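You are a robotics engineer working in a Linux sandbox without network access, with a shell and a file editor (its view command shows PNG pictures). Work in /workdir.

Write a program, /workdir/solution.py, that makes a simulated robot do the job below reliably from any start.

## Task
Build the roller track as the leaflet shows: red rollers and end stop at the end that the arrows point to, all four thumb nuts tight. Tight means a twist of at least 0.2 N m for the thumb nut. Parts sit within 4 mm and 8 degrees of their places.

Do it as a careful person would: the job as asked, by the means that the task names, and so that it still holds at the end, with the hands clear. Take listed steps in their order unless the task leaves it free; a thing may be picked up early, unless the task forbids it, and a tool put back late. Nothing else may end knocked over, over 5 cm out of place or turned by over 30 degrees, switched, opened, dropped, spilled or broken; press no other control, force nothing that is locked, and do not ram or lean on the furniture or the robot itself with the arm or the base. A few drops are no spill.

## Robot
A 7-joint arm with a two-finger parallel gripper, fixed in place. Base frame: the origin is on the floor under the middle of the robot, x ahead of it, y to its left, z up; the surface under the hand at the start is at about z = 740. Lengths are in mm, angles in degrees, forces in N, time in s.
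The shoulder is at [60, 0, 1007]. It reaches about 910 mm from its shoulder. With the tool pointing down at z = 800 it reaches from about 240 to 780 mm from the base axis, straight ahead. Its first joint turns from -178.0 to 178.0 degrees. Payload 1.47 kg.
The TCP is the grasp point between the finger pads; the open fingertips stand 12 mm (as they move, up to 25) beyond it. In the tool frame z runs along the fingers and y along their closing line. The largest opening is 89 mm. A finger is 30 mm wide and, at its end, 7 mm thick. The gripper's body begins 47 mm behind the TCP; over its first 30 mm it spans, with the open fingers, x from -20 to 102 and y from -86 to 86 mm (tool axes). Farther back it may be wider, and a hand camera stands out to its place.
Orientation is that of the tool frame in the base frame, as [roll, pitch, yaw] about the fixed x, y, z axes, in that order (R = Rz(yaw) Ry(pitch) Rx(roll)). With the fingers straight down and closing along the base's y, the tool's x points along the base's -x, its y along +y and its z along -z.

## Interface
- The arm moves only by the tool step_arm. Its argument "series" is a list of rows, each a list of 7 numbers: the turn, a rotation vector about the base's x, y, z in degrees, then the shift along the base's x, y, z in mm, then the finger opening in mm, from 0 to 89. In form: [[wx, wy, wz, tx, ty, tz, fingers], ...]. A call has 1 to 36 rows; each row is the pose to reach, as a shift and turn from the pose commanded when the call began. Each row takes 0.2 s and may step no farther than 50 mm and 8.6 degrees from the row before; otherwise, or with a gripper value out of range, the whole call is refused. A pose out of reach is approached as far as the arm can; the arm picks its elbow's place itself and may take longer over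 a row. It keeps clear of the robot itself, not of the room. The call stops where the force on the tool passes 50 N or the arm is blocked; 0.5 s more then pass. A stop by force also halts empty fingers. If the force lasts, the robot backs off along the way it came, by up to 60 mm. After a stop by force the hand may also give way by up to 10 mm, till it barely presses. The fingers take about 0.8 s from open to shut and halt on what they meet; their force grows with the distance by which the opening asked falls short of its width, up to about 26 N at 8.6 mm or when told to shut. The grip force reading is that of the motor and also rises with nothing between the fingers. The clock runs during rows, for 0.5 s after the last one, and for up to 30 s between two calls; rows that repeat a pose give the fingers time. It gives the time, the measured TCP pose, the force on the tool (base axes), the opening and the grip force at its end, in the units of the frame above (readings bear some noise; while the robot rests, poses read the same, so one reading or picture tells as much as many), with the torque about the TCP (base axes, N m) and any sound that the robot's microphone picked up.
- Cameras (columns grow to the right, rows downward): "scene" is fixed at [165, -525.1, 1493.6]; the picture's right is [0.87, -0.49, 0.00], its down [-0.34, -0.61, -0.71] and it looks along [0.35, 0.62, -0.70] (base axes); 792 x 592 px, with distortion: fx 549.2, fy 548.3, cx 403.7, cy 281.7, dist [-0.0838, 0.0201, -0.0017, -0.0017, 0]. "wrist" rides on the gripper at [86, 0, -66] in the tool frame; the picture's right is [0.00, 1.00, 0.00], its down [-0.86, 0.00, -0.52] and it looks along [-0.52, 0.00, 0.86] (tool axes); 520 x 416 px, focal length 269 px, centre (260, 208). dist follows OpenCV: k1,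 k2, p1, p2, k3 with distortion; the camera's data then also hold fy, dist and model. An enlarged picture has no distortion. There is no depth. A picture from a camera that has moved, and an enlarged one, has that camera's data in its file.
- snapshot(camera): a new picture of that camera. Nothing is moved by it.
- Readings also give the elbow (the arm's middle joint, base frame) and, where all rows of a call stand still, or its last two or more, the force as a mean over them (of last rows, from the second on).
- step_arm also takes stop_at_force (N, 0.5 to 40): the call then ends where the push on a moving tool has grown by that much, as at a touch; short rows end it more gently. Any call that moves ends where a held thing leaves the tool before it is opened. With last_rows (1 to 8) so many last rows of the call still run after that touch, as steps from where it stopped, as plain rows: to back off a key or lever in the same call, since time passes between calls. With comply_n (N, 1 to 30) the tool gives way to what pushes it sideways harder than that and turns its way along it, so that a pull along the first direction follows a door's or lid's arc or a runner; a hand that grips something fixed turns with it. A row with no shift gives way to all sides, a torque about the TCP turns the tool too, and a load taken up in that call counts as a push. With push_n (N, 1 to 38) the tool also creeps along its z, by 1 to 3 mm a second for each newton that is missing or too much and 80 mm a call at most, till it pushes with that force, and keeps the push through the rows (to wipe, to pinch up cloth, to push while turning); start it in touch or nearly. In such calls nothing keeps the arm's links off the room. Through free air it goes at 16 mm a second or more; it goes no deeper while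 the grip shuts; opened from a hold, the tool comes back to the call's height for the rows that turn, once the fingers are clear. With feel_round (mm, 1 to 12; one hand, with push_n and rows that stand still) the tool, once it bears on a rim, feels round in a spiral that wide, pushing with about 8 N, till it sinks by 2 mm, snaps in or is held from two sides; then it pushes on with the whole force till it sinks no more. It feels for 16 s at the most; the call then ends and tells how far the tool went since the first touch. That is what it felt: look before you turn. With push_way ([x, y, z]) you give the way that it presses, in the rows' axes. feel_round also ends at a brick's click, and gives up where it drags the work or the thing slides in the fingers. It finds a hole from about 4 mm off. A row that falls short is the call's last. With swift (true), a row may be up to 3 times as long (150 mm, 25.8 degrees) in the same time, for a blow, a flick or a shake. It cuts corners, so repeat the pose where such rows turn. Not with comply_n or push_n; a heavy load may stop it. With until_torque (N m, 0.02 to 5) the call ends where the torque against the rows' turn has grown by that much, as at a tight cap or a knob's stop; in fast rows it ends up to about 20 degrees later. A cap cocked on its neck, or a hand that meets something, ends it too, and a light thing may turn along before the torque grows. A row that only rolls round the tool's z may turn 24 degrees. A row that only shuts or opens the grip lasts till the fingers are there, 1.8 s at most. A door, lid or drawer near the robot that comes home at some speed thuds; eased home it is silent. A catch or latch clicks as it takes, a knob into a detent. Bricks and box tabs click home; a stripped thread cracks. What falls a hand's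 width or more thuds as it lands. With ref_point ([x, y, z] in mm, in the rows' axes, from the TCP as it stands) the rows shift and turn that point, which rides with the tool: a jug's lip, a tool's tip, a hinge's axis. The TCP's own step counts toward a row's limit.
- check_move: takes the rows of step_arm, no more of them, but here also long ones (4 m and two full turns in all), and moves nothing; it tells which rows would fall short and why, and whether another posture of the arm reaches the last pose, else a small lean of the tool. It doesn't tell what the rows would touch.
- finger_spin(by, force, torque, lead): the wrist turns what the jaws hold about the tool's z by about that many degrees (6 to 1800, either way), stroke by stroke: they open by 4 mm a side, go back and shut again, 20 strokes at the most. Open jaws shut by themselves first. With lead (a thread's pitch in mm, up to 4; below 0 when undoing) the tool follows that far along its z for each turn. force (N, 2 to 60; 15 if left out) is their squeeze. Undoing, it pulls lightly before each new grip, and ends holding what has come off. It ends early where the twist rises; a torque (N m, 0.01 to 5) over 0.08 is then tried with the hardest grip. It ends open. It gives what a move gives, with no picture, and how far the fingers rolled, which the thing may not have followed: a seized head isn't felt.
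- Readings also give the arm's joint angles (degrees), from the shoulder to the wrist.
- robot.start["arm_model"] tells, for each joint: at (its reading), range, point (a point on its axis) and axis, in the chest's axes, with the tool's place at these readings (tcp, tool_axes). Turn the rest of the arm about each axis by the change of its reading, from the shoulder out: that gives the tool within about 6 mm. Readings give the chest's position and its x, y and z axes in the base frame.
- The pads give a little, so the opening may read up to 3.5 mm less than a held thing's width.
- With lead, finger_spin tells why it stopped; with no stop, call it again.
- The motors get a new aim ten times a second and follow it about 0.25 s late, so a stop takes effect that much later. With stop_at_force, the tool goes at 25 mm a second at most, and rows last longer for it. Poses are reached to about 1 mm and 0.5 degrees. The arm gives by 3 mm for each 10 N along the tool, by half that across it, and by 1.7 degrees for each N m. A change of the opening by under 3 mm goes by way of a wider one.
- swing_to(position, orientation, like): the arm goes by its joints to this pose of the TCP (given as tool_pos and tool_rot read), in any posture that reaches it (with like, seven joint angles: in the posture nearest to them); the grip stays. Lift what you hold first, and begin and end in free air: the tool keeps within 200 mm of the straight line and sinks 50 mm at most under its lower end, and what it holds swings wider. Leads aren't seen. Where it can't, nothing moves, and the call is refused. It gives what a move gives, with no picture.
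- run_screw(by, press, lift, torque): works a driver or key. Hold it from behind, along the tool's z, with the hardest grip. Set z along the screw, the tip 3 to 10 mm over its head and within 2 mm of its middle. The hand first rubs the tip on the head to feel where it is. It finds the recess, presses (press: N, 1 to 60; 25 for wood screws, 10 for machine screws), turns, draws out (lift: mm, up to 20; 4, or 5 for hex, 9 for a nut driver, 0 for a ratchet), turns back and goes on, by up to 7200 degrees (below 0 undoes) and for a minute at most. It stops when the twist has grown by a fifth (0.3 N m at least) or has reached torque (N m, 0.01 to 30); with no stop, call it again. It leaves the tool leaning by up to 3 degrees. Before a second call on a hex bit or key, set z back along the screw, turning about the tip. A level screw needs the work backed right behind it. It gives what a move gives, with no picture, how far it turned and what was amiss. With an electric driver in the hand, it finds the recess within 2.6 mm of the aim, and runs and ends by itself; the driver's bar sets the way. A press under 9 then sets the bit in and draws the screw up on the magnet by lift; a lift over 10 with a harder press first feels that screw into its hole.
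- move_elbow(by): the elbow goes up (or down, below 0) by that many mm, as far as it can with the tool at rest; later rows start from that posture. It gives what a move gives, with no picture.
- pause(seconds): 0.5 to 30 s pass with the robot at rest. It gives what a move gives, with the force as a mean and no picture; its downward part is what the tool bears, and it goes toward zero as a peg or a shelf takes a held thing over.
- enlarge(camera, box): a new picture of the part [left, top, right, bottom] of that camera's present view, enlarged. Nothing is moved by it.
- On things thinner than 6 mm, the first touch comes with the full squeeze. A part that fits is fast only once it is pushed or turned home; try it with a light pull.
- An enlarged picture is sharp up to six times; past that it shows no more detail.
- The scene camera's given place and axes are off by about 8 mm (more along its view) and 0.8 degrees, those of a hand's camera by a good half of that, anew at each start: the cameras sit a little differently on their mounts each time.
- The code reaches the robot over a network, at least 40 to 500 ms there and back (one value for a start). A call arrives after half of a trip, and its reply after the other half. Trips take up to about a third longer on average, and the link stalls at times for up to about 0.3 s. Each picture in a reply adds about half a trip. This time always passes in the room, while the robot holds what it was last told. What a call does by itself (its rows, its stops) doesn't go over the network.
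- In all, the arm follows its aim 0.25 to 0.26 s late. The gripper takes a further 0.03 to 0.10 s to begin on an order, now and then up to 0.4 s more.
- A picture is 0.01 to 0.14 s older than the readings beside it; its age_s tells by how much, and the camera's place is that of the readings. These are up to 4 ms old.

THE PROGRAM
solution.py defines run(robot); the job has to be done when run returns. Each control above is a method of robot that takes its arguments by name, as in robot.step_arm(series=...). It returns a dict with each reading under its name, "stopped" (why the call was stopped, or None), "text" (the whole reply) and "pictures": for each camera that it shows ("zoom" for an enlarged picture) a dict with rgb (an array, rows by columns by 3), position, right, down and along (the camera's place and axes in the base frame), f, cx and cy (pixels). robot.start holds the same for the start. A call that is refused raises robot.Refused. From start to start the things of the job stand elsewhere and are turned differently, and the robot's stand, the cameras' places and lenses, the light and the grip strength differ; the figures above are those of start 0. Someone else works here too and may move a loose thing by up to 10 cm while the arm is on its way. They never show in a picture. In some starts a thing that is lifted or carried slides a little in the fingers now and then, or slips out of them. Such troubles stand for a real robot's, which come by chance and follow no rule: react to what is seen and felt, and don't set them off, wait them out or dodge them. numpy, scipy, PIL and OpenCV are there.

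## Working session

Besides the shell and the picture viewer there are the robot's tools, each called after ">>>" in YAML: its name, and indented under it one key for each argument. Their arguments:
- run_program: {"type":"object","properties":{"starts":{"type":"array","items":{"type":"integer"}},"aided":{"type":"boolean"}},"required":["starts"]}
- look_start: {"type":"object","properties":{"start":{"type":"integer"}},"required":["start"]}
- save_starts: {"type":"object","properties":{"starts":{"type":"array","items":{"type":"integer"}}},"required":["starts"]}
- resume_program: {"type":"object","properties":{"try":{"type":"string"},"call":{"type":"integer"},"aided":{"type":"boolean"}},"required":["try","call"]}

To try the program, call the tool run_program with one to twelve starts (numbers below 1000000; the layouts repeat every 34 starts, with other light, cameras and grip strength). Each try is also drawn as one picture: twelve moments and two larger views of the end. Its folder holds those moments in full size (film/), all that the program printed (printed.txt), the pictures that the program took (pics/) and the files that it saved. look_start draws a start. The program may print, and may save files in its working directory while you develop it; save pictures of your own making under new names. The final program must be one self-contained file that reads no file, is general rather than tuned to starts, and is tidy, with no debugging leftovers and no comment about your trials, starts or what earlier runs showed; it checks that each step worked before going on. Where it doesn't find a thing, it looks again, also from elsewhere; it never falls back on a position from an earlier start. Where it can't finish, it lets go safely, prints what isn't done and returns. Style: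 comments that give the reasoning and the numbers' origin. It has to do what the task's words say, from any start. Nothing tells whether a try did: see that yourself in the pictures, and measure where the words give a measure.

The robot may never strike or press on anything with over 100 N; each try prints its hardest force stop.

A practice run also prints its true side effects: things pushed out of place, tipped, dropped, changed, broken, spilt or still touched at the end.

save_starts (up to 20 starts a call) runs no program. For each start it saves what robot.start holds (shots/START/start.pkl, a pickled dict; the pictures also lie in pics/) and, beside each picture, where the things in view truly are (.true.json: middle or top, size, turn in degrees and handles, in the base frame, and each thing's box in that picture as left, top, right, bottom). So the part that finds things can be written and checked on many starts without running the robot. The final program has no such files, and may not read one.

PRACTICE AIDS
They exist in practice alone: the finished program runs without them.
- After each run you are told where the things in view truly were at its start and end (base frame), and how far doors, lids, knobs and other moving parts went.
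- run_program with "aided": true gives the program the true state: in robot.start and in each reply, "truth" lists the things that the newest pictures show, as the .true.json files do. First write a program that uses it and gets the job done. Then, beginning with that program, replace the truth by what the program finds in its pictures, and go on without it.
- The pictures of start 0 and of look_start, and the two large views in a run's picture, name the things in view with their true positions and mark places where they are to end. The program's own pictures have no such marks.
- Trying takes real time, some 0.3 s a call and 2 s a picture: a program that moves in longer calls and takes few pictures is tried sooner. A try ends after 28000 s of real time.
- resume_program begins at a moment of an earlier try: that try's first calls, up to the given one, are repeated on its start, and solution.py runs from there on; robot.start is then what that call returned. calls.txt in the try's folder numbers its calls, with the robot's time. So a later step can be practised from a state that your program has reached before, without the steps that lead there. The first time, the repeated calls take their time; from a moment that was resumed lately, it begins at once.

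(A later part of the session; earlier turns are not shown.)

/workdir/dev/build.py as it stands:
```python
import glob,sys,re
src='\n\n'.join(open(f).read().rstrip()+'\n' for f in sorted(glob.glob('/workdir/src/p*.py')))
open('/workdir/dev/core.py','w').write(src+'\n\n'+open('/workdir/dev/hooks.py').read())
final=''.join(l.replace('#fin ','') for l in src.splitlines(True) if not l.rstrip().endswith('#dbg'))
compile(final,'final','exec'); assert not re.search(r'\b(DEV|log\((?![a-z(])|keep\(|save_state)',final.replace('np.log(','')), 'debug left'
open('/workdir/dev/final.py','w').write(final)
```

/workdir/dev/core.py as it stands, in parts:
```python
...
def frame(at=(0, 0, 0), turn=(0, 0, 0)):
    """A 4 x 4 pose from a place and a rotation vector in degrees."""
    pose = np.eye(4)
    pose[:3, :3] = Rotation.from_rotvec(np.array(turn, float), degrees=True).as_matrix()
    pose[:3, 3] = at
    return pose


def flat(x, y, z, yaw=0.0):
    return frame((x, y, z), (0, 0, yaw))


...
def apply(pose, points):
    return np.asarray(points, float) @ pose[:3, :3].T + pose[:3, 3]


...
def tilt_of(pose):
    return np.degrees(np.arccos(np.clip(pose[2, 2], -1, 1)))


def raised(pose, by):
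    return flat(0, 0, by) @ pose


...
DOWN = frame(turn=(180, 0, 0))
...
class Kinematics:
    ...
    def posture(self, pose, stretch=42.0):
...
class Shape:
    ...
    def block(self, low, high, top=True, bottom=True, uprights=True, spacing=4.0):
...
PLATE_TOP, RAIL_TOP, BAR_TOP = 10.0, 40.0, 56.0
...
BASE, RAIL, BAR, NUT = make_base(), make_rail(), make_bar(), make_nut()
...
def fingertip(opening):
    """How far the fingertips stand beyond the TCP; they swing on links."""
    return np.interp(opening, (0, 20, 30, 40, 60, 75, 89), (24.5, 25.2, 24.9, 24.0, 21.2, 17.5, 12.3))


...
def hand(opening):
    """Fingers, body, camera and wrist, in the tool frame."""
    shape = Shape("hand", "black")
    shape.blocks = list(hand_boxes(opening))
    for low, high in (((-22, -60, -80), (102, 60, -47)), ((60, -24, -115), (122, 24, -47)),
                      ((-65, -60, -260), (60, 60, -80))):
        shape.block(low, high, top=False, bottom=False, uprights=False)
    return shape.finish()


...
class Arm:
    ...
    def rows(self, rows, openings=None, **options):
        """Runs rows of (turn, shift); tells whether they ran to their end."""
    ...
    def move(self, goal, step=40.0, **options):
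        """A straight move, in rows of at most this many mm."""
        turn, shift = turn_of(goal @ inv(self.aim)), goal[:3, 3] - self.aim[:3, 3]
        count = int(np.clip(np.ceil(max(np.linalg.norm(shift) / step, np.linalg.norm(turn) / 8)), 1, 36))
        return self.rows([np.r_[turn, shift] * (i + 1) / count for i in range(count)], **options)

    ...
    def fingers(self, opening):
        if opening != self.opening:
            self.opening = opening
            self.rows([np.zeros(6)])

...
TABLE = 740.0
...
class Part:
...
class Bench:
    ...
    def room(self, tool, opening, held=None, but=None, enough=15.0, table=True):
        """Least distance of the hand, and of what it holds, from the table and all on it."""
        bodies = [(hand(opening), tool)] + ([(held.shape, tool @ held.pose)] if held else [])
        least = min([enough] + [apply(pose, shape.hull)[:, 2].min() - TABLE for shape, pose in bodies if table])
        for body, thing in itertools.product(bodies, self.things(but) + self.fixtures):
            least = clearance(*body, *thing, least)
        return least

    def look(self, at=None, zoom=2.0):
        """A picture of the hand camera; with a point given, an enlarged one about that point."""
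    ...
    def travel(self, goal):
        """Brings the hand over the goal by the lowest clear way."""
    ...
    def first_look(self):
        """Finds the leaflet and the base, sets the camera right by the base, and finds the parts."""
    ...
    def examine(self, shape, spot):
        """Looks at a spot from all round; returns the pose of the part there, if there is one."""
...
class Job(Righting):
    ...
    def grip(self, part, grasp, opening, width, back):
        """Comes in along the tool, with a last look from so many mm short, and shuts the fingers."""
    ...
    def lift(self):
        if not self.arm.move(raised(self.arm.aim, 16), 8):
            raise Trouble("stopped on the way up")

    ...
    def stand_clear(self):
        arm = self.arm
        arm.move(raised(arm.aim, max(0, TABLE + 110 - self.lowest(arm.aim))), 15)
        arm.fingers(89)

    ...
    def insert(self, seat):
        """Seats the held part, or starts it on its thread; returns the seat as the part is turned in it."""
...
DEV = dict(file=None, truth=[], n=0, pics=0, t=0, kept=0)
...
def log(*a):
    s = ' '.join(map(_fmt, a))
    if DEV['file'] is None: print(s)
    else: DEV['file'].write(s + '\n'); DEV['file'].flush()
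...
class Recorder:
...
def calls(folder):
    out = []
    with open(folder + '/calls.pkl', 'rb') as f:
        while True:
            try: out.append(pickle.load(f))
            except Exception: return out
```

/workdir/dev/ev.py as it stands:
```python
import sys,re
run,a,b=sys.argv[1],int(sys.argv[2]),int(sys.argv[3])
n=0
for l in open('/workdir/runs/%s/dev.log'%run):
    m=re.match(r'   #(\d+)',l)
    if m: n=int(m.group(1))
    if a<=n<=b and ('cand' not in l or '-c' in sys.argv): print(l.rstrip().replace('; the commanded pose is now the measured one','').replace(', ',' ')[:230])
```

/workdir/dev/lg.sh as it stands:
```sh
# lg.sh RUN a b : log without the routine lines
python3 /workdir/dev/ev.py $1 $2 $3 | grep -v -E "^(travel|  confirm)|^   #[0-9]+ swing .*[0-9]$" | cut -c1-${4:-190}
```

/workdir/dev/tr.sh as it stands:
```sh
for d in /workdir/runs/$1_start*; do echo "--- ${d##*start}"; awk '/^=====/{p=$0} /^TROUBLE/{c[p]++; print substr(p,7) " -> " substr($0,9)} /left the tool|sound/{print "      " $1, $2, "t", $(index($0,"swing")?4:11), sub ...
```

```bash
cd /workdir; grep -c "^examine" runs/0*_start*/dev.log | grep -v ":0" | sed 's/runs\///; s/\/dev.log//' | tr '\n' ' '; echo; for r in 022 025; do grep -H "^examine" runs/${r}_start*/dev.log | sed 's/runs\///; s/\/dev.log:examine//; s/\[nan nan nan nan\]//' | awk '{k=$1 $2 $3 substr($4,1,4) substr($5,1,3); if(!(k in s)){s[k]=1; print}}' | cut -c1-150; done | head -70; python3 - <<'E'
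import pickle,numpy as np
s=pickle.load(open('/workdir/shots/0/start.pkl','rb'))
m=s['arm_model']; print(np.array(m['range']).T); print(np.round(m['point'])); print(np.round(m['axis'],2)); print(m['tcp'], m['at'])
E
```

```text
019_start3:18 020_start12:13 022_start35:2 022_start45:141 022_start46:15 022_start68:11 022_start70:138 022_start71:46 022_start72:7 022_start73:85 022_start77:163 022_start81:138 022_start83:2 022_start87:159 025_start137:3 025_start140:12 025_start142:2 025_start143:7 025_start144:1 025_start145:4 025_start146:1 025_start147:6 
022_start35 notched rail [747.55  62.69 765.  ] 4 11103 0.70 1.00 [730.02  85.43 760.65] 8.58 [ 0.2  1.1  0.4 -0.   9. ]
022_start35 notched rail [669.97 225.82 765.  ] 4 8084 0.81 1.00 [671.45 216.27 748.9 ] 89.55 [ 0.4  0.1  0.   0.2 90. ]
022_start45 plain roller [704.61 -94.26 765.  ] 4 9678 0.15 0.04 [690.34 -99.34 774.13] 4.83 [-21.7 -40.3   3.1 -17.8  90. ]
022_start45 plain roller [717.35 -56.05 765.  ] 4 12713 0.06 0.44 [707.28 -68.31 773.38] 13.61 [-4.7 -9.3  2.4 -5.5 90. ]
022_start45 plain roller [717.29 -25.59 765.  ] 4 13988 0.07 0.57 [700.65 -29.99 771.73] 5.32 [-13.4  -5.    0.7   2.7  90. ]
022_start45 plain roller [717.75   8.52 765.  ] 4 15271 0.07 0.57 [703.42   4.08 771.89] 4.34 [-14.6  -4.9   0.9   1.3  90. ]
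022_start45 plain roller [ 769.27 -154.29  765.  ] 4 14367 0.15 0.88 [ 830.76 -142.87  792.26] 3.27 [ 0.8 -6.9 41.3  0.6 90. ]
022_start45 plain roller [648.21 -95.14 765.  ] 4 7453 0.02 0.63 [720.09 -39.37 780.47] 45.15 [  6.1 -14.4   9.5   9.8  90. ]
022_start45 plain roller [656.58  58.97 765.  ] 4 10808 0.04 0.62 [710.08  34.21 767.59] 4.73 [-8.9 -8.8 -3.4  3.7 90. ]
022_start45 plain roller [ 667.77 -164.75  765.  ] 4 1564 0.06 0.62 [ 713.61 -190.29  760.89] 5.81 [-116.4  -54.3    9.9   -9.8   90. ]
022_start45 plain roller [ 701.84 -192.56  765.  ] 4 3518 0.06 0.35 [ 677.69 -182.07  763.68] 3.47 [ -34.3 -123.1   -7.3  -19.1   90. ]
022_start45 plain roller [731.62  37.59 765.  ] 4 15549 0.09 0.65 [703.73  34.15 768.59] 6.86 [-15.3  -8.8  -2.4   7.6  90. ]
022_start45 plain roller [728.81  72.09 765.  ] 4 13100 0.04 0.62 [703.76  53.16 765.06] 3.50 [-15.2  10.2  -5.9  -7.3  90. ]
022_start45 plain roller [728.26 121.19 765.  ] 4 11262 -0.02 0.63 [703.61  65.76 773.61] 35.73 [-17.4 -11.2   2.6   7.8  90. ]
022_start45 red roller [ 713.48 -124.35  765.  ] 4 2925 0.31 0.53 [ 706.74 -138.14  774.5 ] 1.29 [ -0.3 -11.1   3.5   0.7  90. ]
022_start45 red roller [ 710.09 -158.56  765.  ] 4 3022 0.26 0.65 [ 707.17 -150.53  765.94] 7.74 [ 3.2 10.5 -5.1 -5.5 90. ]
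022_start45 red roller [ 516.01 -543.11  765.  ] 4 268 0.04 0.54 [ 507.19 -555.38  755.83] 39.64 [-196.8 -394.4  -15.2   22.    90. ]
022_start45 plain roller [824.75 398.22 765.  ] 2 5288 0.13 1.00 [798.72 397.12 807.86] 51.97 [ 77.7 320.1  36.9   8.9  90. ]
022_start45 plain roller [ 512.12 -405.71  765.  ] 4 6171 0.09 1.00 [ 424.96 -401.75  791.2 ] 6.73 [-287.  -342.8   20.2    3.9   90. ]
022_start45 plain roller [845.35  94.16 765.  ] 3 9633 0.07 0.82 [836.99  76.83 780.87] 15.35 [116.   -0.2   9.9 -11.1  90. ]
022_start45 plain roller [717.21 -55.72 765.  ] 4 13288 0.08 0.54 [708.06 -65.7  773.17] 9.93 [-3.9 -6.7  2.2 -4.3 90. ]
022_start45 plain roller [716.29 -25.7  765.  ] 4 15134 0.07 0.59 [700.45 -29.9  771.6 ] 5.20 [-13.6  -4.9   0.6   1.5  90. ]
022_start45 plain roller [720.03   9.06 765.  ] 4 16359 0.07 0.58 [702.61   4.08 772.2 ] 4.70 [-15.4  -4.9   1.2   3.5  90. ]
022_start45 plain roller [703.9 -94.7 765. ] 4 7820 0.07 0.60 [717.24 -45.4  785.65] 24.96 [ 5.2 13.6 14.7 -1.7 90. ]
022_start45 plain roller [718.24  42.47 765.  ] 4 13348 0.06 0.58 [705.72  35.06 770.59] 6.20 [-13.3  -7.9  -0.4  -2.8  90. ]
022_start45 plain roller [653.01  57.32 765.  ] 4 10429 0.06 0.59 [710.55  34.57 769.45] 8.72 [-8.4 -8.4 -1.6 -2.1 90. ]
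022_start45 plain roller [724.12  72.56 765.  ] 4 12896 0.03 0.63 [720.64  51.89 764.34] 4.95 [ 1.6  8.9 -6.7 -7.  90. ]
022_start45 plain roller [ 636.7  -144.46  765.  ] 4 2492 0.04 0.26 [ 655.83 -158.32  744.88] 7.22 [-56.2 -99.3 -26.1  43.2  90. ]
022_start45 plain roller [ 697.15 -191.67  765.  ] 4 3776 0.06 0.66 [ 696.53 -190.68  764.1 ] 6.75 [ -15.5 -131.7   -6.9  -20.    90. ]
022_start45 plain roller [783.53  53.43 765.  ] 4 16160 0.10 0.62 [713.89  35.37 775.  ] 13.97 [-5.1 -7.6  4.   3.6 90. ]
022_start45 plain roller [644.78 -95.98 765.  ] 4 6930 0.02 0.63 [718.7  -38.89 783.07] 43.71 [  4.7 -13.9  12.1  13.3  90. ]
022_start45 plain roller [ 774.71 -101.35  765.  ] 4 8967 -0.01 0.70 [707.53 -47.55 788.45] 46.19 [-4.5 11.5 17.5 -7.5 90. ]
022_start45 plain roller [728.55 120.58 765.  ] 4 8919 0.07 0.38 [698.47  57.75 783.66] 27.70 [-20.5  14.8  12.7 -14.9  90. ]
022_start45 plain roller [635.75 -28.55 765.  ] 4 10134 0.06 0.56 [701.35 -20.86 787.07] 10.41 [-12.6   4.1  16.1   0.8  90. ]
022_start45 plain roller [846.05  93.82 765.  ] 3 8671 0.07 0.83 [837.24  74.12 779.97] 19.79 [116.2  -2.9   9.  -13.1  90. ]
022_start45 plain roller [783.71   1.53 765.  ] 4 18066 0.05 0.57 [711.63   3.25 772.46] 5.84 [-6.4 -5.7  1.5  5.3 90. ]
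022_start45 notched rail [716.34   8.93 765.  ] 4 22553 -0.00 0.32 [727.63 -25.85 760.46] 28.87 [-26.2  18.8   8.5   0.1   0. ]
022_start45 notched rail [712.75 -56.74 765.  ] 4 23281 0.03 0.32 [726.92 -57.89 760.51] 27.90 [-27.2 -13.7   8.7   0.7   0. ]
022_start45 red roller [ 714.24 -130.52  765.  ] 4 3015 0.21 0.67 [ 705.76 -151.51  772.05] 5.77 [ 1.8  9.5  1.1 -7.2 90. ]
022_start45 plain roller [652.56  72.5  765.  ] 4 9994 0.05 0.60 [721.06  58.49 782.01] 5.48 [ 2.1 15.5 11.  -4.4 90. ]
022_start45 plain roller [721.15   8.99 765.  ] 4 15598 0.07 0.56 [704.09   3.82 771.91] 4.14 [-13.9  -5.2   0.9   4.   90. ]
022_start45 plain roller [704.18 -93.99 765.  ] 4 7794 0.07 0.56 [718.5  -54.96 782.71] 23.39 [ 6.5  4.  11.7 -1.6 90. ]
022_start45 plain roller [ 702.16 -192.32  765.  ] 4 3413 0.05 0.34 [ 675.59 -183.21  760.47] 4.07 [ -36.4 -124.2  -10.5  -22.1   90. ]
022_start45 notched rail [426.26   3.16 765.  ] 4 3026 0.66 0.73 [659.47  68.06 796.51] 137.73 [-17.5 107.8  20.5  41.2   0. ]
022_start45 notched rail [ 702.75 -123.72  765.  ] 4 21475 0.06 0.32 [720.12 -27.52 771.75] 64.97 [-27.4  16.2  13.1  -1.2   0. ]
022_start45 notched rail [756.    54.19 765.  ] 4 22762 -0.00 0.53 [729.6  -37.24 762.02] 28.62 [-24.6   5.5  10.1 -15.3   0. ]
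022_start45 notched rail [716.97  10.58 765.  ] 4 23841 -0.01 0.33 [739.31 -57.5  756.56] 26.41 [-28.3 -11.7   4.9  -0.2   0. ]
022_start45 notched rail [714.42 -33.49 765.  ] 4 22607 0.02 0.32 [726.83 -57.99 760.32] 28.07 [-27.2 -13.7   8.5   0.7   0. ]
022_start45 plain roller [723.63  72.68 765.  ] 4 14122 0.09 0.61 [702.6   54.09 764.1 ] 6.40 [-16.4  11.1  -6.9   8.5  90. ]
022_start45 plain roller [720.68   8.65 765.  ] 4 16308 0.02 0.58 [703.38   3.95 768.89] 0.71 [-14.6  -5.   -2.1   4.4  90. ]
022_start45 plain roller [693.64 103.99 765.  ] 4 10065 0.05 0.58 [711.28  76.02 776.44] 18.61 [-9.7 -1.   5.4 -0.8 90. ]
022_start45 notched rail [426.7    3.46 765.  ] 4 2871 0.58 0.62 [645.9   54.83 807.85] 137.79 [-31.1  94.5  31.8  43.2   0. ]
022_start45 notched rail [721.32 -63.16 765.  ] 4 22993 0.12 0.33 [718.81 -55.81 773.4 ] 62.69 [-29.  -11.9  15.2  -1.2   0. ]
022_start45 notched rail [755.66  55.01 765.  ] 4 21373 -0.01 0.52 [731.62 -30.89 762.2 ] 27.04 [-22.9  12.1  10.5 -15.6   0. ]
022_start45 notched rail [ 703.22 -123.12  765.  ] 4 22424 0.08 0.35 [721.32 -26.97 770.23] 58.81 [-27.   16.9  12.9  -1.2   0. ]
022_start45 notched rail [717.86   9.96 765.  ] 4 24513 0.02 0.36 [727.82 -52.74 759.49] 27.79 [-26.3  -8.5   7.7   0.7   0. ]
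022_start45 notched rail [714.53 -55.88 765.  ] 4 22921 0.04 0.29 [718.49 -57.51 775.62] 95.20 [-27.7 -13.3   9.3   0.7   0. ]
022_start45 red roller [ 711.01 -163.28  765.  ] 4 3124 0.19 0.63 [ 707.3  -150.14  763.55] 8.56 [ 3.3 10.9 -7.5 -7.2 90. ]
022_start45 plain roller [652.41  74.32 765.  ] 4 9529 0.05 0.62 [722.33  58.55 779.21] 7.45 [ 3.3 15.6  8.2  0.2 90. ]
022_start45 plain roller [719.88   9.32 765.  ] 4 16198 0.07 0.63 [703.3    0.45 769.7 ] 4.62 [-14.7  -8.6  -1.3   5.5  90. ]
022_start45 plain roller [706.43 -93.73 765.  ] 4 7842 0.03 0.63 [713.66 -38.05 777.18] 31.63 [ -0.3 -13.    6.2  -1.9  90. ]
022_start45 plain roller [686.67  36.99 765.  ] 4 11445 0.10 0.48 [703.94  34.58 770.89] 3.75 [-15.1  -8.4  -0.1   2.1  90. ]
022_start45 notched rail [426.54   4.48 765.  ] 4 3220 0.18 0.38 [629.68 -81.62 798.83] 131.37 [-48.4 -41.   24.  -41.2   0. ]
022_start45 notched rail [744.75  65.41 765.  ] 4 21820 -0.06 0.35 [726.21 -55.1  760.57] 3.47 [-34.6  -9.2  10.4  -5.6   0. ]
022_start45 notched rail [ 704.04 -121.43  765.  ] 4 23302 0.05 0.31 [726.5  -60.31 760.76] 26.90 [-27.8 -16.1   9.    0.6   0. ]
022_start45 notched rail [716.09   6.23 765.  ] 4 22453 0.02 0.31 [738.67 -60.14 755.22] 23.76 [-28.3 -14.6   3.9  -0.2   0. ]
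022_start45 notched rail [713.22 -60.22 765.  ] 4 23701 0.05 0.31 [726.49 -58.09 760.78] 28.98 [-27.3 -13.9   8.8   0.7   0. ]
022_start45 plain roller [652.85  71.83 765.  ] 4 8066 0.07 0.50 [720.54  58.33 782.09] 5.33 [ 1.5 15.3 11.1 -2.4 90. ]
022_start45 plain roller [ 637.18 -145.2   765.  ] 4 2550 0.09 0.31 [ 650.59 -164.05  744.69] 4.68 [ -61.4 -105.   -26.3   44.7   90. ]
022_start45 plain roller [721.52   8.78 765.  ] 4 13420 0.01 0.57 [702.84   4.26 770.24] 1.22 [-15.2  -4.7  -0.8   1.6  90. ]
[[-175. -116. -175.   -3. -175.  -95. -175.]
 [ 175.  118.  175.  181.  175.  178.  175.]]
[[ 60.   0.   0.]
 [ 60.   0.   0.]
 [ 70.  12. 293.]
 [104.  52. 290.]
 [329. 320. 322.]
 [329. 320. 322.]
 [378. 378. 225.]]
[[ 0.    0.    1.  ]
 [-0.76  0.65  0.  ]
 [ 0.03  0.04  1.  ]
 [-0.77  0.64  0.  ]
 [ 0.64  0.76 -0.13]
 [-0.77  0.64 -0.  ]
 [ 0.    0.   -1.  ]]
[377.5, 377.7, 74.8] [49.38, 2.98, 0.59, 94.58, -0.04, 82.43, -130.0]
```

```bash
cd /workdir; python3 - <<'E'
p='src/p2_shapes.py'; s=open(p).read()
old=s[s.index("    for low, high in (((-22, -60, -80)"):s.index("        shape.block(low, high, top=False, bottom=False, uprights=False)")]
new='''    for low, high in (((-22, -54, -80), (22, 54, -47)), ((-42, -56, -150), (42, 56, -77)),
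                      ((60, -24, -115), (122, 24, -47)), ((0, -24, -135), (110, 24, -77)),
                      ((-60, -60, -290), (60, 60, -150))):
'''
s=s.replace(old,new)
open(p,'w').write(s)
E
python3 dev/build.py
cat > solution.py <<'E'
import sys
sys.path.insert(0, '/workdir/dev')
import core, traceback
from core import *
def truth(job, name, near):
    job.look()
    ts=[t for t in DEV['truth'] if t['name']==name]
    t=min(ts,key=lambda t:np.linalg.norm(np.array(t['centre'])-near))
    return t
def release(job, tool, level, spare):
    arm=job.arm
    if arm.move(raised(tool, 8), 15, stop_at_force=4):
        arm.move(raised(tool, -6), 1, stop_at_force=3)
    log('set down', arm.pose[2,3]-tool[2,3], arm.width, arm.reading['force'])
    job.held=None
    arm.rows([np.r_[0,0,0,0,0,1.0]],[job.width+spare]); 
    z=arm.aim[:3,2]
    if level: arm.move(frame(-np.r_[z[:2],0]*level/np.linalg.norm(z[:2]))@arm.aim,2)
    log('after', arm.reading['force'])
    arm.move(arm.aim@frame((0,0,-30)),6); job.stand_clear()
def onto_plate(job, grasp, roll, width):
    best=None
    for yaw in (0,180):
        lying=flat(0,0,0,yaw)@frame(turn=(roll,0,0))
        pts=apply(lying,RAIL.hull); lying=frame((0,-(pts[:,1].min()+pts[:,1].max())/2,PLATE_TOP-pts[:,2].min()))@lying
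        tool=job.base@lying@grasp
        if tool[0,2]>0: return tool, job.base@lying
def main(job):
    arm=job.arm
    job.first_look()
    part=min((p for p in job.loose if p.shape is RAIL),key=lambda p:np.linalg.norm(p.pose[:2,3]))
    for alpha,beta,level,spare in ((0,51,12,2),(15,50,0,3),(15,45,12,2),(0,45,14,1)):
        if tilt_of(part.pose)<10:
            for yaw in (0,180):
                grasp=flat(0,0,18,yaw)@DOWN@frame((0,0,-fingertip(18)))
                if arm.kinematics.posture(part.pose@grasp) is not None: break
            job.travel(part.pose@grasp); job.grip(part,grasp,30,18,30); job.lift()
            tool,lying=onto_plate(job,grasp,45,18)
            if arm.kinematics.posture(tool) is None: tool,lying=onto_plate(job,grasp,-45,18)
            job.travel(tool); release(job,tool,0,6)
            pose=job.examine(RAIL,apply(job.base,(0,0,20))); part=Part(RAIL,pose); job.loose.append(part)
        up=np.sign(part.pose[2,1]); a=np.radians(alpha); h=3.5 if alpha else 12
        P=np.array([0,up*(-9+h),30.]); Q=np.array([0,up*9,0.])
        z=np.array([0,-up*np.cos(a),-np.sin(a)]); c=np.array([0,-up*np.sin(a),np.cos(a)])
        width=(P-Q)@c
        for side in (1,-1):
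            grasp=np.eye(4); grasp[:3,:3]=np.c_[np.cross(side*c,z),side*c,z]; grasp[:3,3]=P-c*width/2-z*fingertip(width)
            tool,lying=onto_plate(job,grasp,up*(90-alpha-beta),width)
            if arm.kinematics.posture(part.pose@grasp) is not None and arm.kinematics.posture(tool) is not None: break
        log('VARIANT',alpha,beta,level,spare,'width',width,'lean',180-tilt_of(part.pose@grasp),180-tilt_of(tool),'low',apply(tool,hand(int(width)).hull)[:,2].min()-TABLE-10,job.room(tool,int(width),but=part))
        job.travel(part.pose@grasp@frame((0,0,-30))); job.grip(part,grasp,int(width)+8,width,30); job.lift()
        log('gripped',arm.width); job.look()
        job.travel(tool); job.look(); release(job,tool,level,spare)
        pose=job.examine(RAIL,apply(job.base,(0,0,20))); part=Part(RAIL,pose); job.loose.append(part)
        print(alpha,beta,level,spare,'->',round(tilt_of(pose)),end='; ')
    for shape,n in ((BAR,3),(RAIL,6)):
        p=max((p for p in job.loose if p.shape is shape and p is not part),key=lambda p:p.pose[1,3])
        top=16 if shape is BAR else 30
        tool=p.pose@flat(0,0,top)@DOWN@frame((0,0,-fingertip(0)))
        if arm.kinematics.posture(tool) is None: tool=tool@flat(0,0,0,180)
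        job.travel(tool); t0=truth(job,shape.name,p.pose[:3,3]); arm.fingers(0)
        arm.move(raised(tool,5),15); arm.move(raised(tool,-4),1,stop_at_force=n); log('press',arm.reading['force'],arm.pose[2,3]-tool[2,3])
        arm.move(frame(20*p.pose[:3,1]*np.sign(p.pose[1,1]))@arm.aim,3); log('drag',arm.reading['force'])
        job.stand_clear(); t1=truth(job,shape.name,p.pose[:3,3])
        print('drag',shape.name,np.round(np.array(t1['centre'])-t0['centre']),t1['tilt'],end='; ')
def run(robot):
    DEV['nosave']=False
    try: main(Job(Recorder(robot)))
    except Exception as e:
        log(traceback.format_exc()); print('crashed', traceback.format_exc()[-600:])
E
cp solution.py dev/sol_roll.py
```

```text
(no output)
```

>>> run_program:
  starts: [0,7]
  aided: true

```text
start 0: the program ran to its end; ended at 389 s after 232 calls; force stops 0; side effects: none; picture: runs/026_start0/film.png
truly, at the start (base frame, mm): track base middle [612.0, 96.0, 772.0], turned -87.0 degrees; notched rail middle [565.0, 324.0, 755.0], turned 2.0 degrees; guide bar middle [589.0, 420.0, 753.0], turned -1.0 degrees; notched rail middle [550.0, 369.0, 755.0], turned 0.0 degrees; guide bar middle [551.0, 488.0, 753.0], turned -1.0 degrees; plain roller middle [424.0, -263.0, 759.0], turned 15.0 degrees; plain roller middle [465.0, -252.0, 759.0], turned 15.0 degrees; plain roller middle [546.0, -231.0, 759.0], turned 15.0 degrees; plain roller middle [587.0, -220.0, 759.0], turned 15.0 degrees; plain roller middle [668.0, -199.0, 759.0], turned 15.0 degrees; plain roller middle [708.0, -188.0, 759.0], turned 15.0 degrees; brake roller middle [505.0, -242.0, 759.0], turned 15.0 degrees; brake roller middle [627.0, -210.0, 759.0], turned 15.0 degrees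; end stop middle [385.0, -31.0, 750.0], turned -176.0 degrees; sensor bridge middle [458.0, -55.0, 765.0], turned 29.0 degrees; tray sensor middle [497.0, 264.0, 755.0], turned -83.0 degrees
truly, at the end (base frame, mm): track base middle [612.0, 96.0, 772.0], turned -87.0 degrees; notched rail middle [624.0, 97.0, 759.0], turned 92.0 degrees; guide bar middle [589.0, 420.0, 753.0], turned -1.0 degrees; notched rail middle [550.0, 369.0, 755.0], turned 0.0 degrees; guide bar middle [552.0, 489.0, 753.0], turned 0.0 degrees; plain roller middle [424.0, -263.0, 759.0], turned 15.0 degrees; plain roller middle [465.0, -252.0, 759.0], turned 15.0 degrees; plain roller middle [546.0, -231.0, 759.0], turned 15.0 degrees; plain roller middle [587.0, -220.0, 759.0], turned 15.0 degrees; plain roller middle [668.0, -199.0, 759.0], turned 15.0 degrees; plain roller middle [708.0, -188.0, 759.0], turned 15.0 degrees; brake roller middle [505.0, -242.0, 759.0], turned 15.0 degrees; brake roller middle [627.0, -210.0, 759.0], turned 15.0 degrees; end stop middle [385.0, -31.0, 750.0], turned -176.0 degrees; sensor bridge middle [458.0, -55.0, 765.0], turned 29.0 degrees; tray sensor middle [497.0, 264.0, 755.0], turned -83.0 degrees
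0 51 12 2 -> 90; 15 50 0 3 -> 89; 15 45 12 2 -> 1; 0 45 14 1 -> 90; drag guide bar [1. 1. 0.] 0; drag notched rail [0. 0. 0.] 0;

start 7: the program ran to its end; ended at 56 s after 30 calls; force stops 0; side effects: none; picture: runs/026_start7/film.png
truly, at the start (base frame, mm): track base middle [573.0, -24.0, 772.0], turned -92.0 degrees; notched rail middle [513.0, 216.0, 755.0], turned 0.0 degrees; guide bar middle [597.0, 318.0, 753.0], turned -2.0 degrees; notched rail middle [534.0, 260.0, 755.0], turned 0.0 degrees; guide bar middle [625.0, 369.0, 753.0], turned -4.0 degrees; plain roller middle [428.0, -333.0, 759.0], turned 8.0 degrees; plain roller middle [469.0, -327.0, 759.0], turned 8.0 degrees; plain roller middle [553.0, -315.0, 759.0], turned 8.0 degrees; plain roller middle [594.0, -309.0, 759.0], turned 8.0 degrees; plain roller middle [677.0, -297.0, 759.0], turned 8.0 degrees; plain roller middle [719.0, -291.0, 759.0], turned 8.0 degrees; brake roller middle [511.0, -321.0, 759.0], turned 8.0 degrees; brake roller middle [636.0, -303.0, 759.0], turned 8.0 degrees; end stop middle [443.0, -12.0, 750.0], turned 10.0 degrees; sensor bridge middle [452.0, -147.0, 765.0], turned 7.0 degrees; tray sensor middle [380.0, -119.0, 755.0], turned 70.0 degrees
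truly, at the end (base frame, mm): track base middle [573.0, -24.0, 772.0], turned -92.0 degrees; notched rail middle [514.0, 96.0, 765.0], turned -41.0 degrees; guide bar middle [597.0, 318.0, 753.0], turned -2.0 degrees; notched rail middle [534.0, 260.0, 755.0], turned 0.0 degrees; guide bar middle [625.0, 369.0, 753.0], turned -4.0 degrees; plain roller middle [594.0, -309.0, 759.0], turned 8.0 degrees; plain roller middle [677.0, -297.0, 759.0], turned 8.0 degrees; plain roller middle [719.0, -291.0, 759.0], turned 8.0 degrees; brake roller middle [636.0, -303.0, 759.0], turned 8.0 degrees; end stop middle [443.0, -12.0, 750.0], turned 10.0 degrees; sensor bridge middle [452.0, -147.0, 765.0], turned 7.0 degrees; tray sensor middle [380.0, -119.0, 755.0], turned 70.0 degrees; thumb nut middle [393.0, 169.0, 748.0], turned -77.0 degrees; thumb nut middle [396.0, 101.0, 748.0], turned 174.0 degrees; thumb nut middle [468.0, 165.0, 748.0], turned -165.0 degrees; thumb nut middle [457.0, 81.0, 748.0], turned -118.0 degrees
crashed Traceback (most recent call last):
  File "solution.py", line 68, in run
    try: main(Job(Recorder(robot)))
         ~~~~^^^^^^^^^^^^^^^^^^^^^^
  File "solution.py", line 40, in main
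    job.travel(tool); release(job,tool,0,6)
    ~~~~~~~~~~^^^^^^
  File "/workdir/dev/core.py", line 996, in travel
    raise Trouble("stopped on the way")
core.Trouble: stopped on the way
```

```bash
cd /workdir; grep -E "^(VARIANT|gripped|set down|after|examine|press|drag|check)" runs/026_start0/dev.log | cut -c1-170; bash dev/lg.sh 026_start7 26 31; grep -A3 -E "^gripped" runs/026_start0/dev.log | grep "#" | cut -c1-100; python3 - <<'E'
import sys; sys.path.insert(0,'/workdir/dev')
from core import *
c=calls('/workdir/runs/026_start0')
idx=[i for i,x in enumerate(c) if x[0]=='snapshot' and 25<x[2].get('grip_width',c[i-1][2].get('grip_width',0))<35]
print(idx)
for i in idx: print(i,[(t['centre'],t['tilt']) for t in c[i][2]['truth'] if t['name']=='notched rail' and t['centre'][1]<250], c[i-1][2].get('tool_rot'))
E
```

```text
check notched rail 0.81 0.97 0.81 moved [-0.12 -0.25  0.03] [-0.   -0.    0.05] err [-0.8  0.7 -0.5  0.1  0. ]
set down -0.69 17.90 [-0.8, 0.0, 0.9]
after [-0.3, 0.5, -0.8]
examine notched rail [612.04  96.25 760.4 ] 4 9290 0.67 0.93 [616.73  96.98 759.05] 89.12 [-0.2  0.3  0.3 -0.4 90. ]
VARIANT 0 51 12 2 width 30.00 lean 0.88 51.00 low 2.45 2.05
check notched rail 0.81 1.00 0.83 moved [-0.04  0.02 -0.13] [-0.   -0.01 -0.  ] err [-0.   0.3  0.3 -0.4 90. ]
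gripped 30.00
set down -0.32 30.00 [-0.3, -0.6, 0.3]
after [0.9, -0.7, -0.1]
examine notched rail [612.04  96.25 760.4 ] 4 9543 0.59 0.94 [610.26  96.22 758.85] 89.86 [ 0.1  0.9 -0.1 -0.3 90. ]
VARIANT 15 50 0 3 width 32.73 lean 14.86 50.00 low -1.17 -1.57
check notched rail 0.67 1.00 0.81 moved [-0.48  0.05 -0.06] [ 0.   -0.02 -0.  ] err [ 0.1  0.4 -0.1 -0.3 90. ]
gripped 32.10
set down 1.26 32.10 [0.0, -0.1, -0.1]
after [-0.2, 0.2, -0.2]
examine notched rail [612.04  96.25 760.4 ] 4 8920 0.59 0.94 [614.02  97.51 759.31] 88.97 [-0.1  0.2  0.6 -0.3 90. ]
VARIANT 15 45 12 2 width 32.73 lean 13.97 45.00 low 0.20 -0.20
check notched rail 0.67 1.00 0.81 moved [ 0.18 -0.11  0.38] [-0.    0.02  0.  ] err [ 0.3  0.4  0.5 -0.3 90. ]
gripped 31.80
set down 0.15 31.80 [0.9, 0.7, -0.7]
after [0.8, 0.0, -0.4]
examine notched rail [612.04  96.25 760.4 ] 4 9755 0.74 0.99 [605.04  95.32 749.4 ] 0.76 [ 0.2  1.2 -0.7  0.4  0. ]
check notched rail 0.65 1.00 0.83 moved [-0.81  0.33  0.57] [-0.  -0.  -0.1] err [-0.1  0.4 -0.1  0.3  0. ]
set down 0.21 17.90 [-0.2, -0.5, 0.1]
after [0.1, -0.7, 0.4]
examine notched rail [612.04  96.25 760.4 ] 4 12534 0.67 1.00 [617.    96.93 758.79] 89.07 [ 0.1  0.3  0.  -0.5 90. ]
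VARIANT 0 45 14 1 width 30.00 lean 0.93 45.00 low 3.87 3.46
check notched rail 0.81 1.00 0.82 moved [-0.29  0.2  -0.09] [ 0. -0. -0.] err [ 0.2  0.6  0.2 -0.5 90. ]
gripped 30.20
set down -0.03 30.20 [0.3, 0.1, 1.1]
after [0.0, -0.1, 0.2]
examine notched rail [612.04  96.25 760.4 ] 4 8981 0.61 0.94 [608.61  97.03 758.76] 89.83 [-0.5  0.7 -0.2  0.5 90. ]
press [0.3, 0.1, 0.5] -0.12
drag [0.3, -0.2, 0.3]
press [0.1, -0.3, 0.4] 0.34
drag [0.5, 0.4, 0.1]
   #26 step_ [0.0 0.0 0.0 0.0 0.0 0.0 0.0] t 51.40 [512.2 214.8 783.0] [-179.8 0.2 0.1] F [-0.3 0.5 -0.2] g 18.00 21.80
   #27 step_ [0.0 0.0 0.0 0.0 0.0 16.0 0.0] t 52.50 [512.4 214.8 797.9] [-179.8 0.2 0.1] F [0.5 0.5 -2.3] g 18.00 22.10
   #28 step_ [0.0 0.0 0.0 0.0 0.0 65.1 0.0] t 53.80 [513.2 215.1 864.2] [-179.9 0.3 0.1] F [-0.8 0.1 -2.0] g 18.00 22.00
   #30 swing  t 56.20 [502.2 83.7 896.7] [-161.3 -12.5 -47.9] F [-0.2 -0.2 -1.0] g 0.00 18.00 stopped: the held thing left the tool
Traceback (most recent call last):
  File "solution.py" line 68 in run
    try: main(Job(Recorder(robot)))
         ~~~~^^^^^^^^^^^^^^^^^^^^^^
  File "solution.py" line 40 in main
    job.travel(tool); release(job,tool,0,6)
    ~~~~~~~~~~^^^^^^
  File "/workdir/dev/core.py" line 996 in travel
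    raise Trouble("stopped on the way")
core.Trouble: stopped on the way

   #67 step_ [-0.0, -0.0, -0.0, 0.0, 0.0, 73.6, 0.0] t 118.20 [602.9, 95.0, 878.5] [179.0, 0.0, -87.
   #68 swing  t 120.40 [603.2, 29.0, 978.6] [155.1, -43.2, -0.5] F [-0.1, -0.1, -0.9] g 30.00 26.30
   #97 step_ [-0.0, -0.0, 0.0, 0.0, 0.0, 54.8, 0.0] t 168.70 [631.2, 98.0, 851.2] [-165.1, 0.0, 92.8
   #98 swing  t 170.60 [589.9, 127.9, 876.3] [162.7, -6.4, 95.2] F [0.1, 0.0, -2.7] g 32.10 25.80
   #126 step_ [-0.0, 0.0, 0.0, 0.0, 0.0, 99.3, 0.0] t 215.20 [633.7, 98.4, 897.4] [-165.8, 0.2, 92.6
   #127 step_ [-13.0, -9.6, -7.2, 24.5, -54.1, 3.4, 0.0] t 217.30 [657.9, 44.8, 900.4] [-176.0, 12.8
   #190 step_ [-0.0, -0.0, -0.0, 0.0, 0.0, 54.4, 0.0] t 322.30 [602.4, 96.4, 857.1] [178.8, 0.0, -87
   #191 swing  t 324.40 [537.7, 31.0, 952.6] [158.7, -39.4, -0.4] F [0.0, 0.3, -2.6] g 30.20 25.80
[24, 66, 70, 96, 100, 125, 136, 158, 189, 193]
24 [] [-180.0, 0.0, 2.1]
66 [([602.0, 97.0, 775.0], 90)] [179.0, 0.0, -87.4]
70 [([612.0, 95.0, 857.0], 40)] [129.1, 0.0, 92.6]
96 [([626.0, 97.0, 775.0], 90)] [-165.2, 0.0, 92.8]
100 [([613.0, 97.0, 838.0], 25)] [130.1, -0.3, 92.7]
125 [([630.0, 97.0, 775.0], 90)] [-165.9, 0.1, 92.6]
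136 [([612.0, 95.0, 882.0], 31)] [134.9, 0.1, 92.4]
158 [([605.0, 94.0, 765.0], 0)] [-179.1, -0.4, 92.3]
189 [([603.0, 97.0, 774.0], 90)] [178.9, 0.0, -87.6]
193 [([613.0, 96.0, 836.0], 46)] [135.1, -0.3, 92.4]
```

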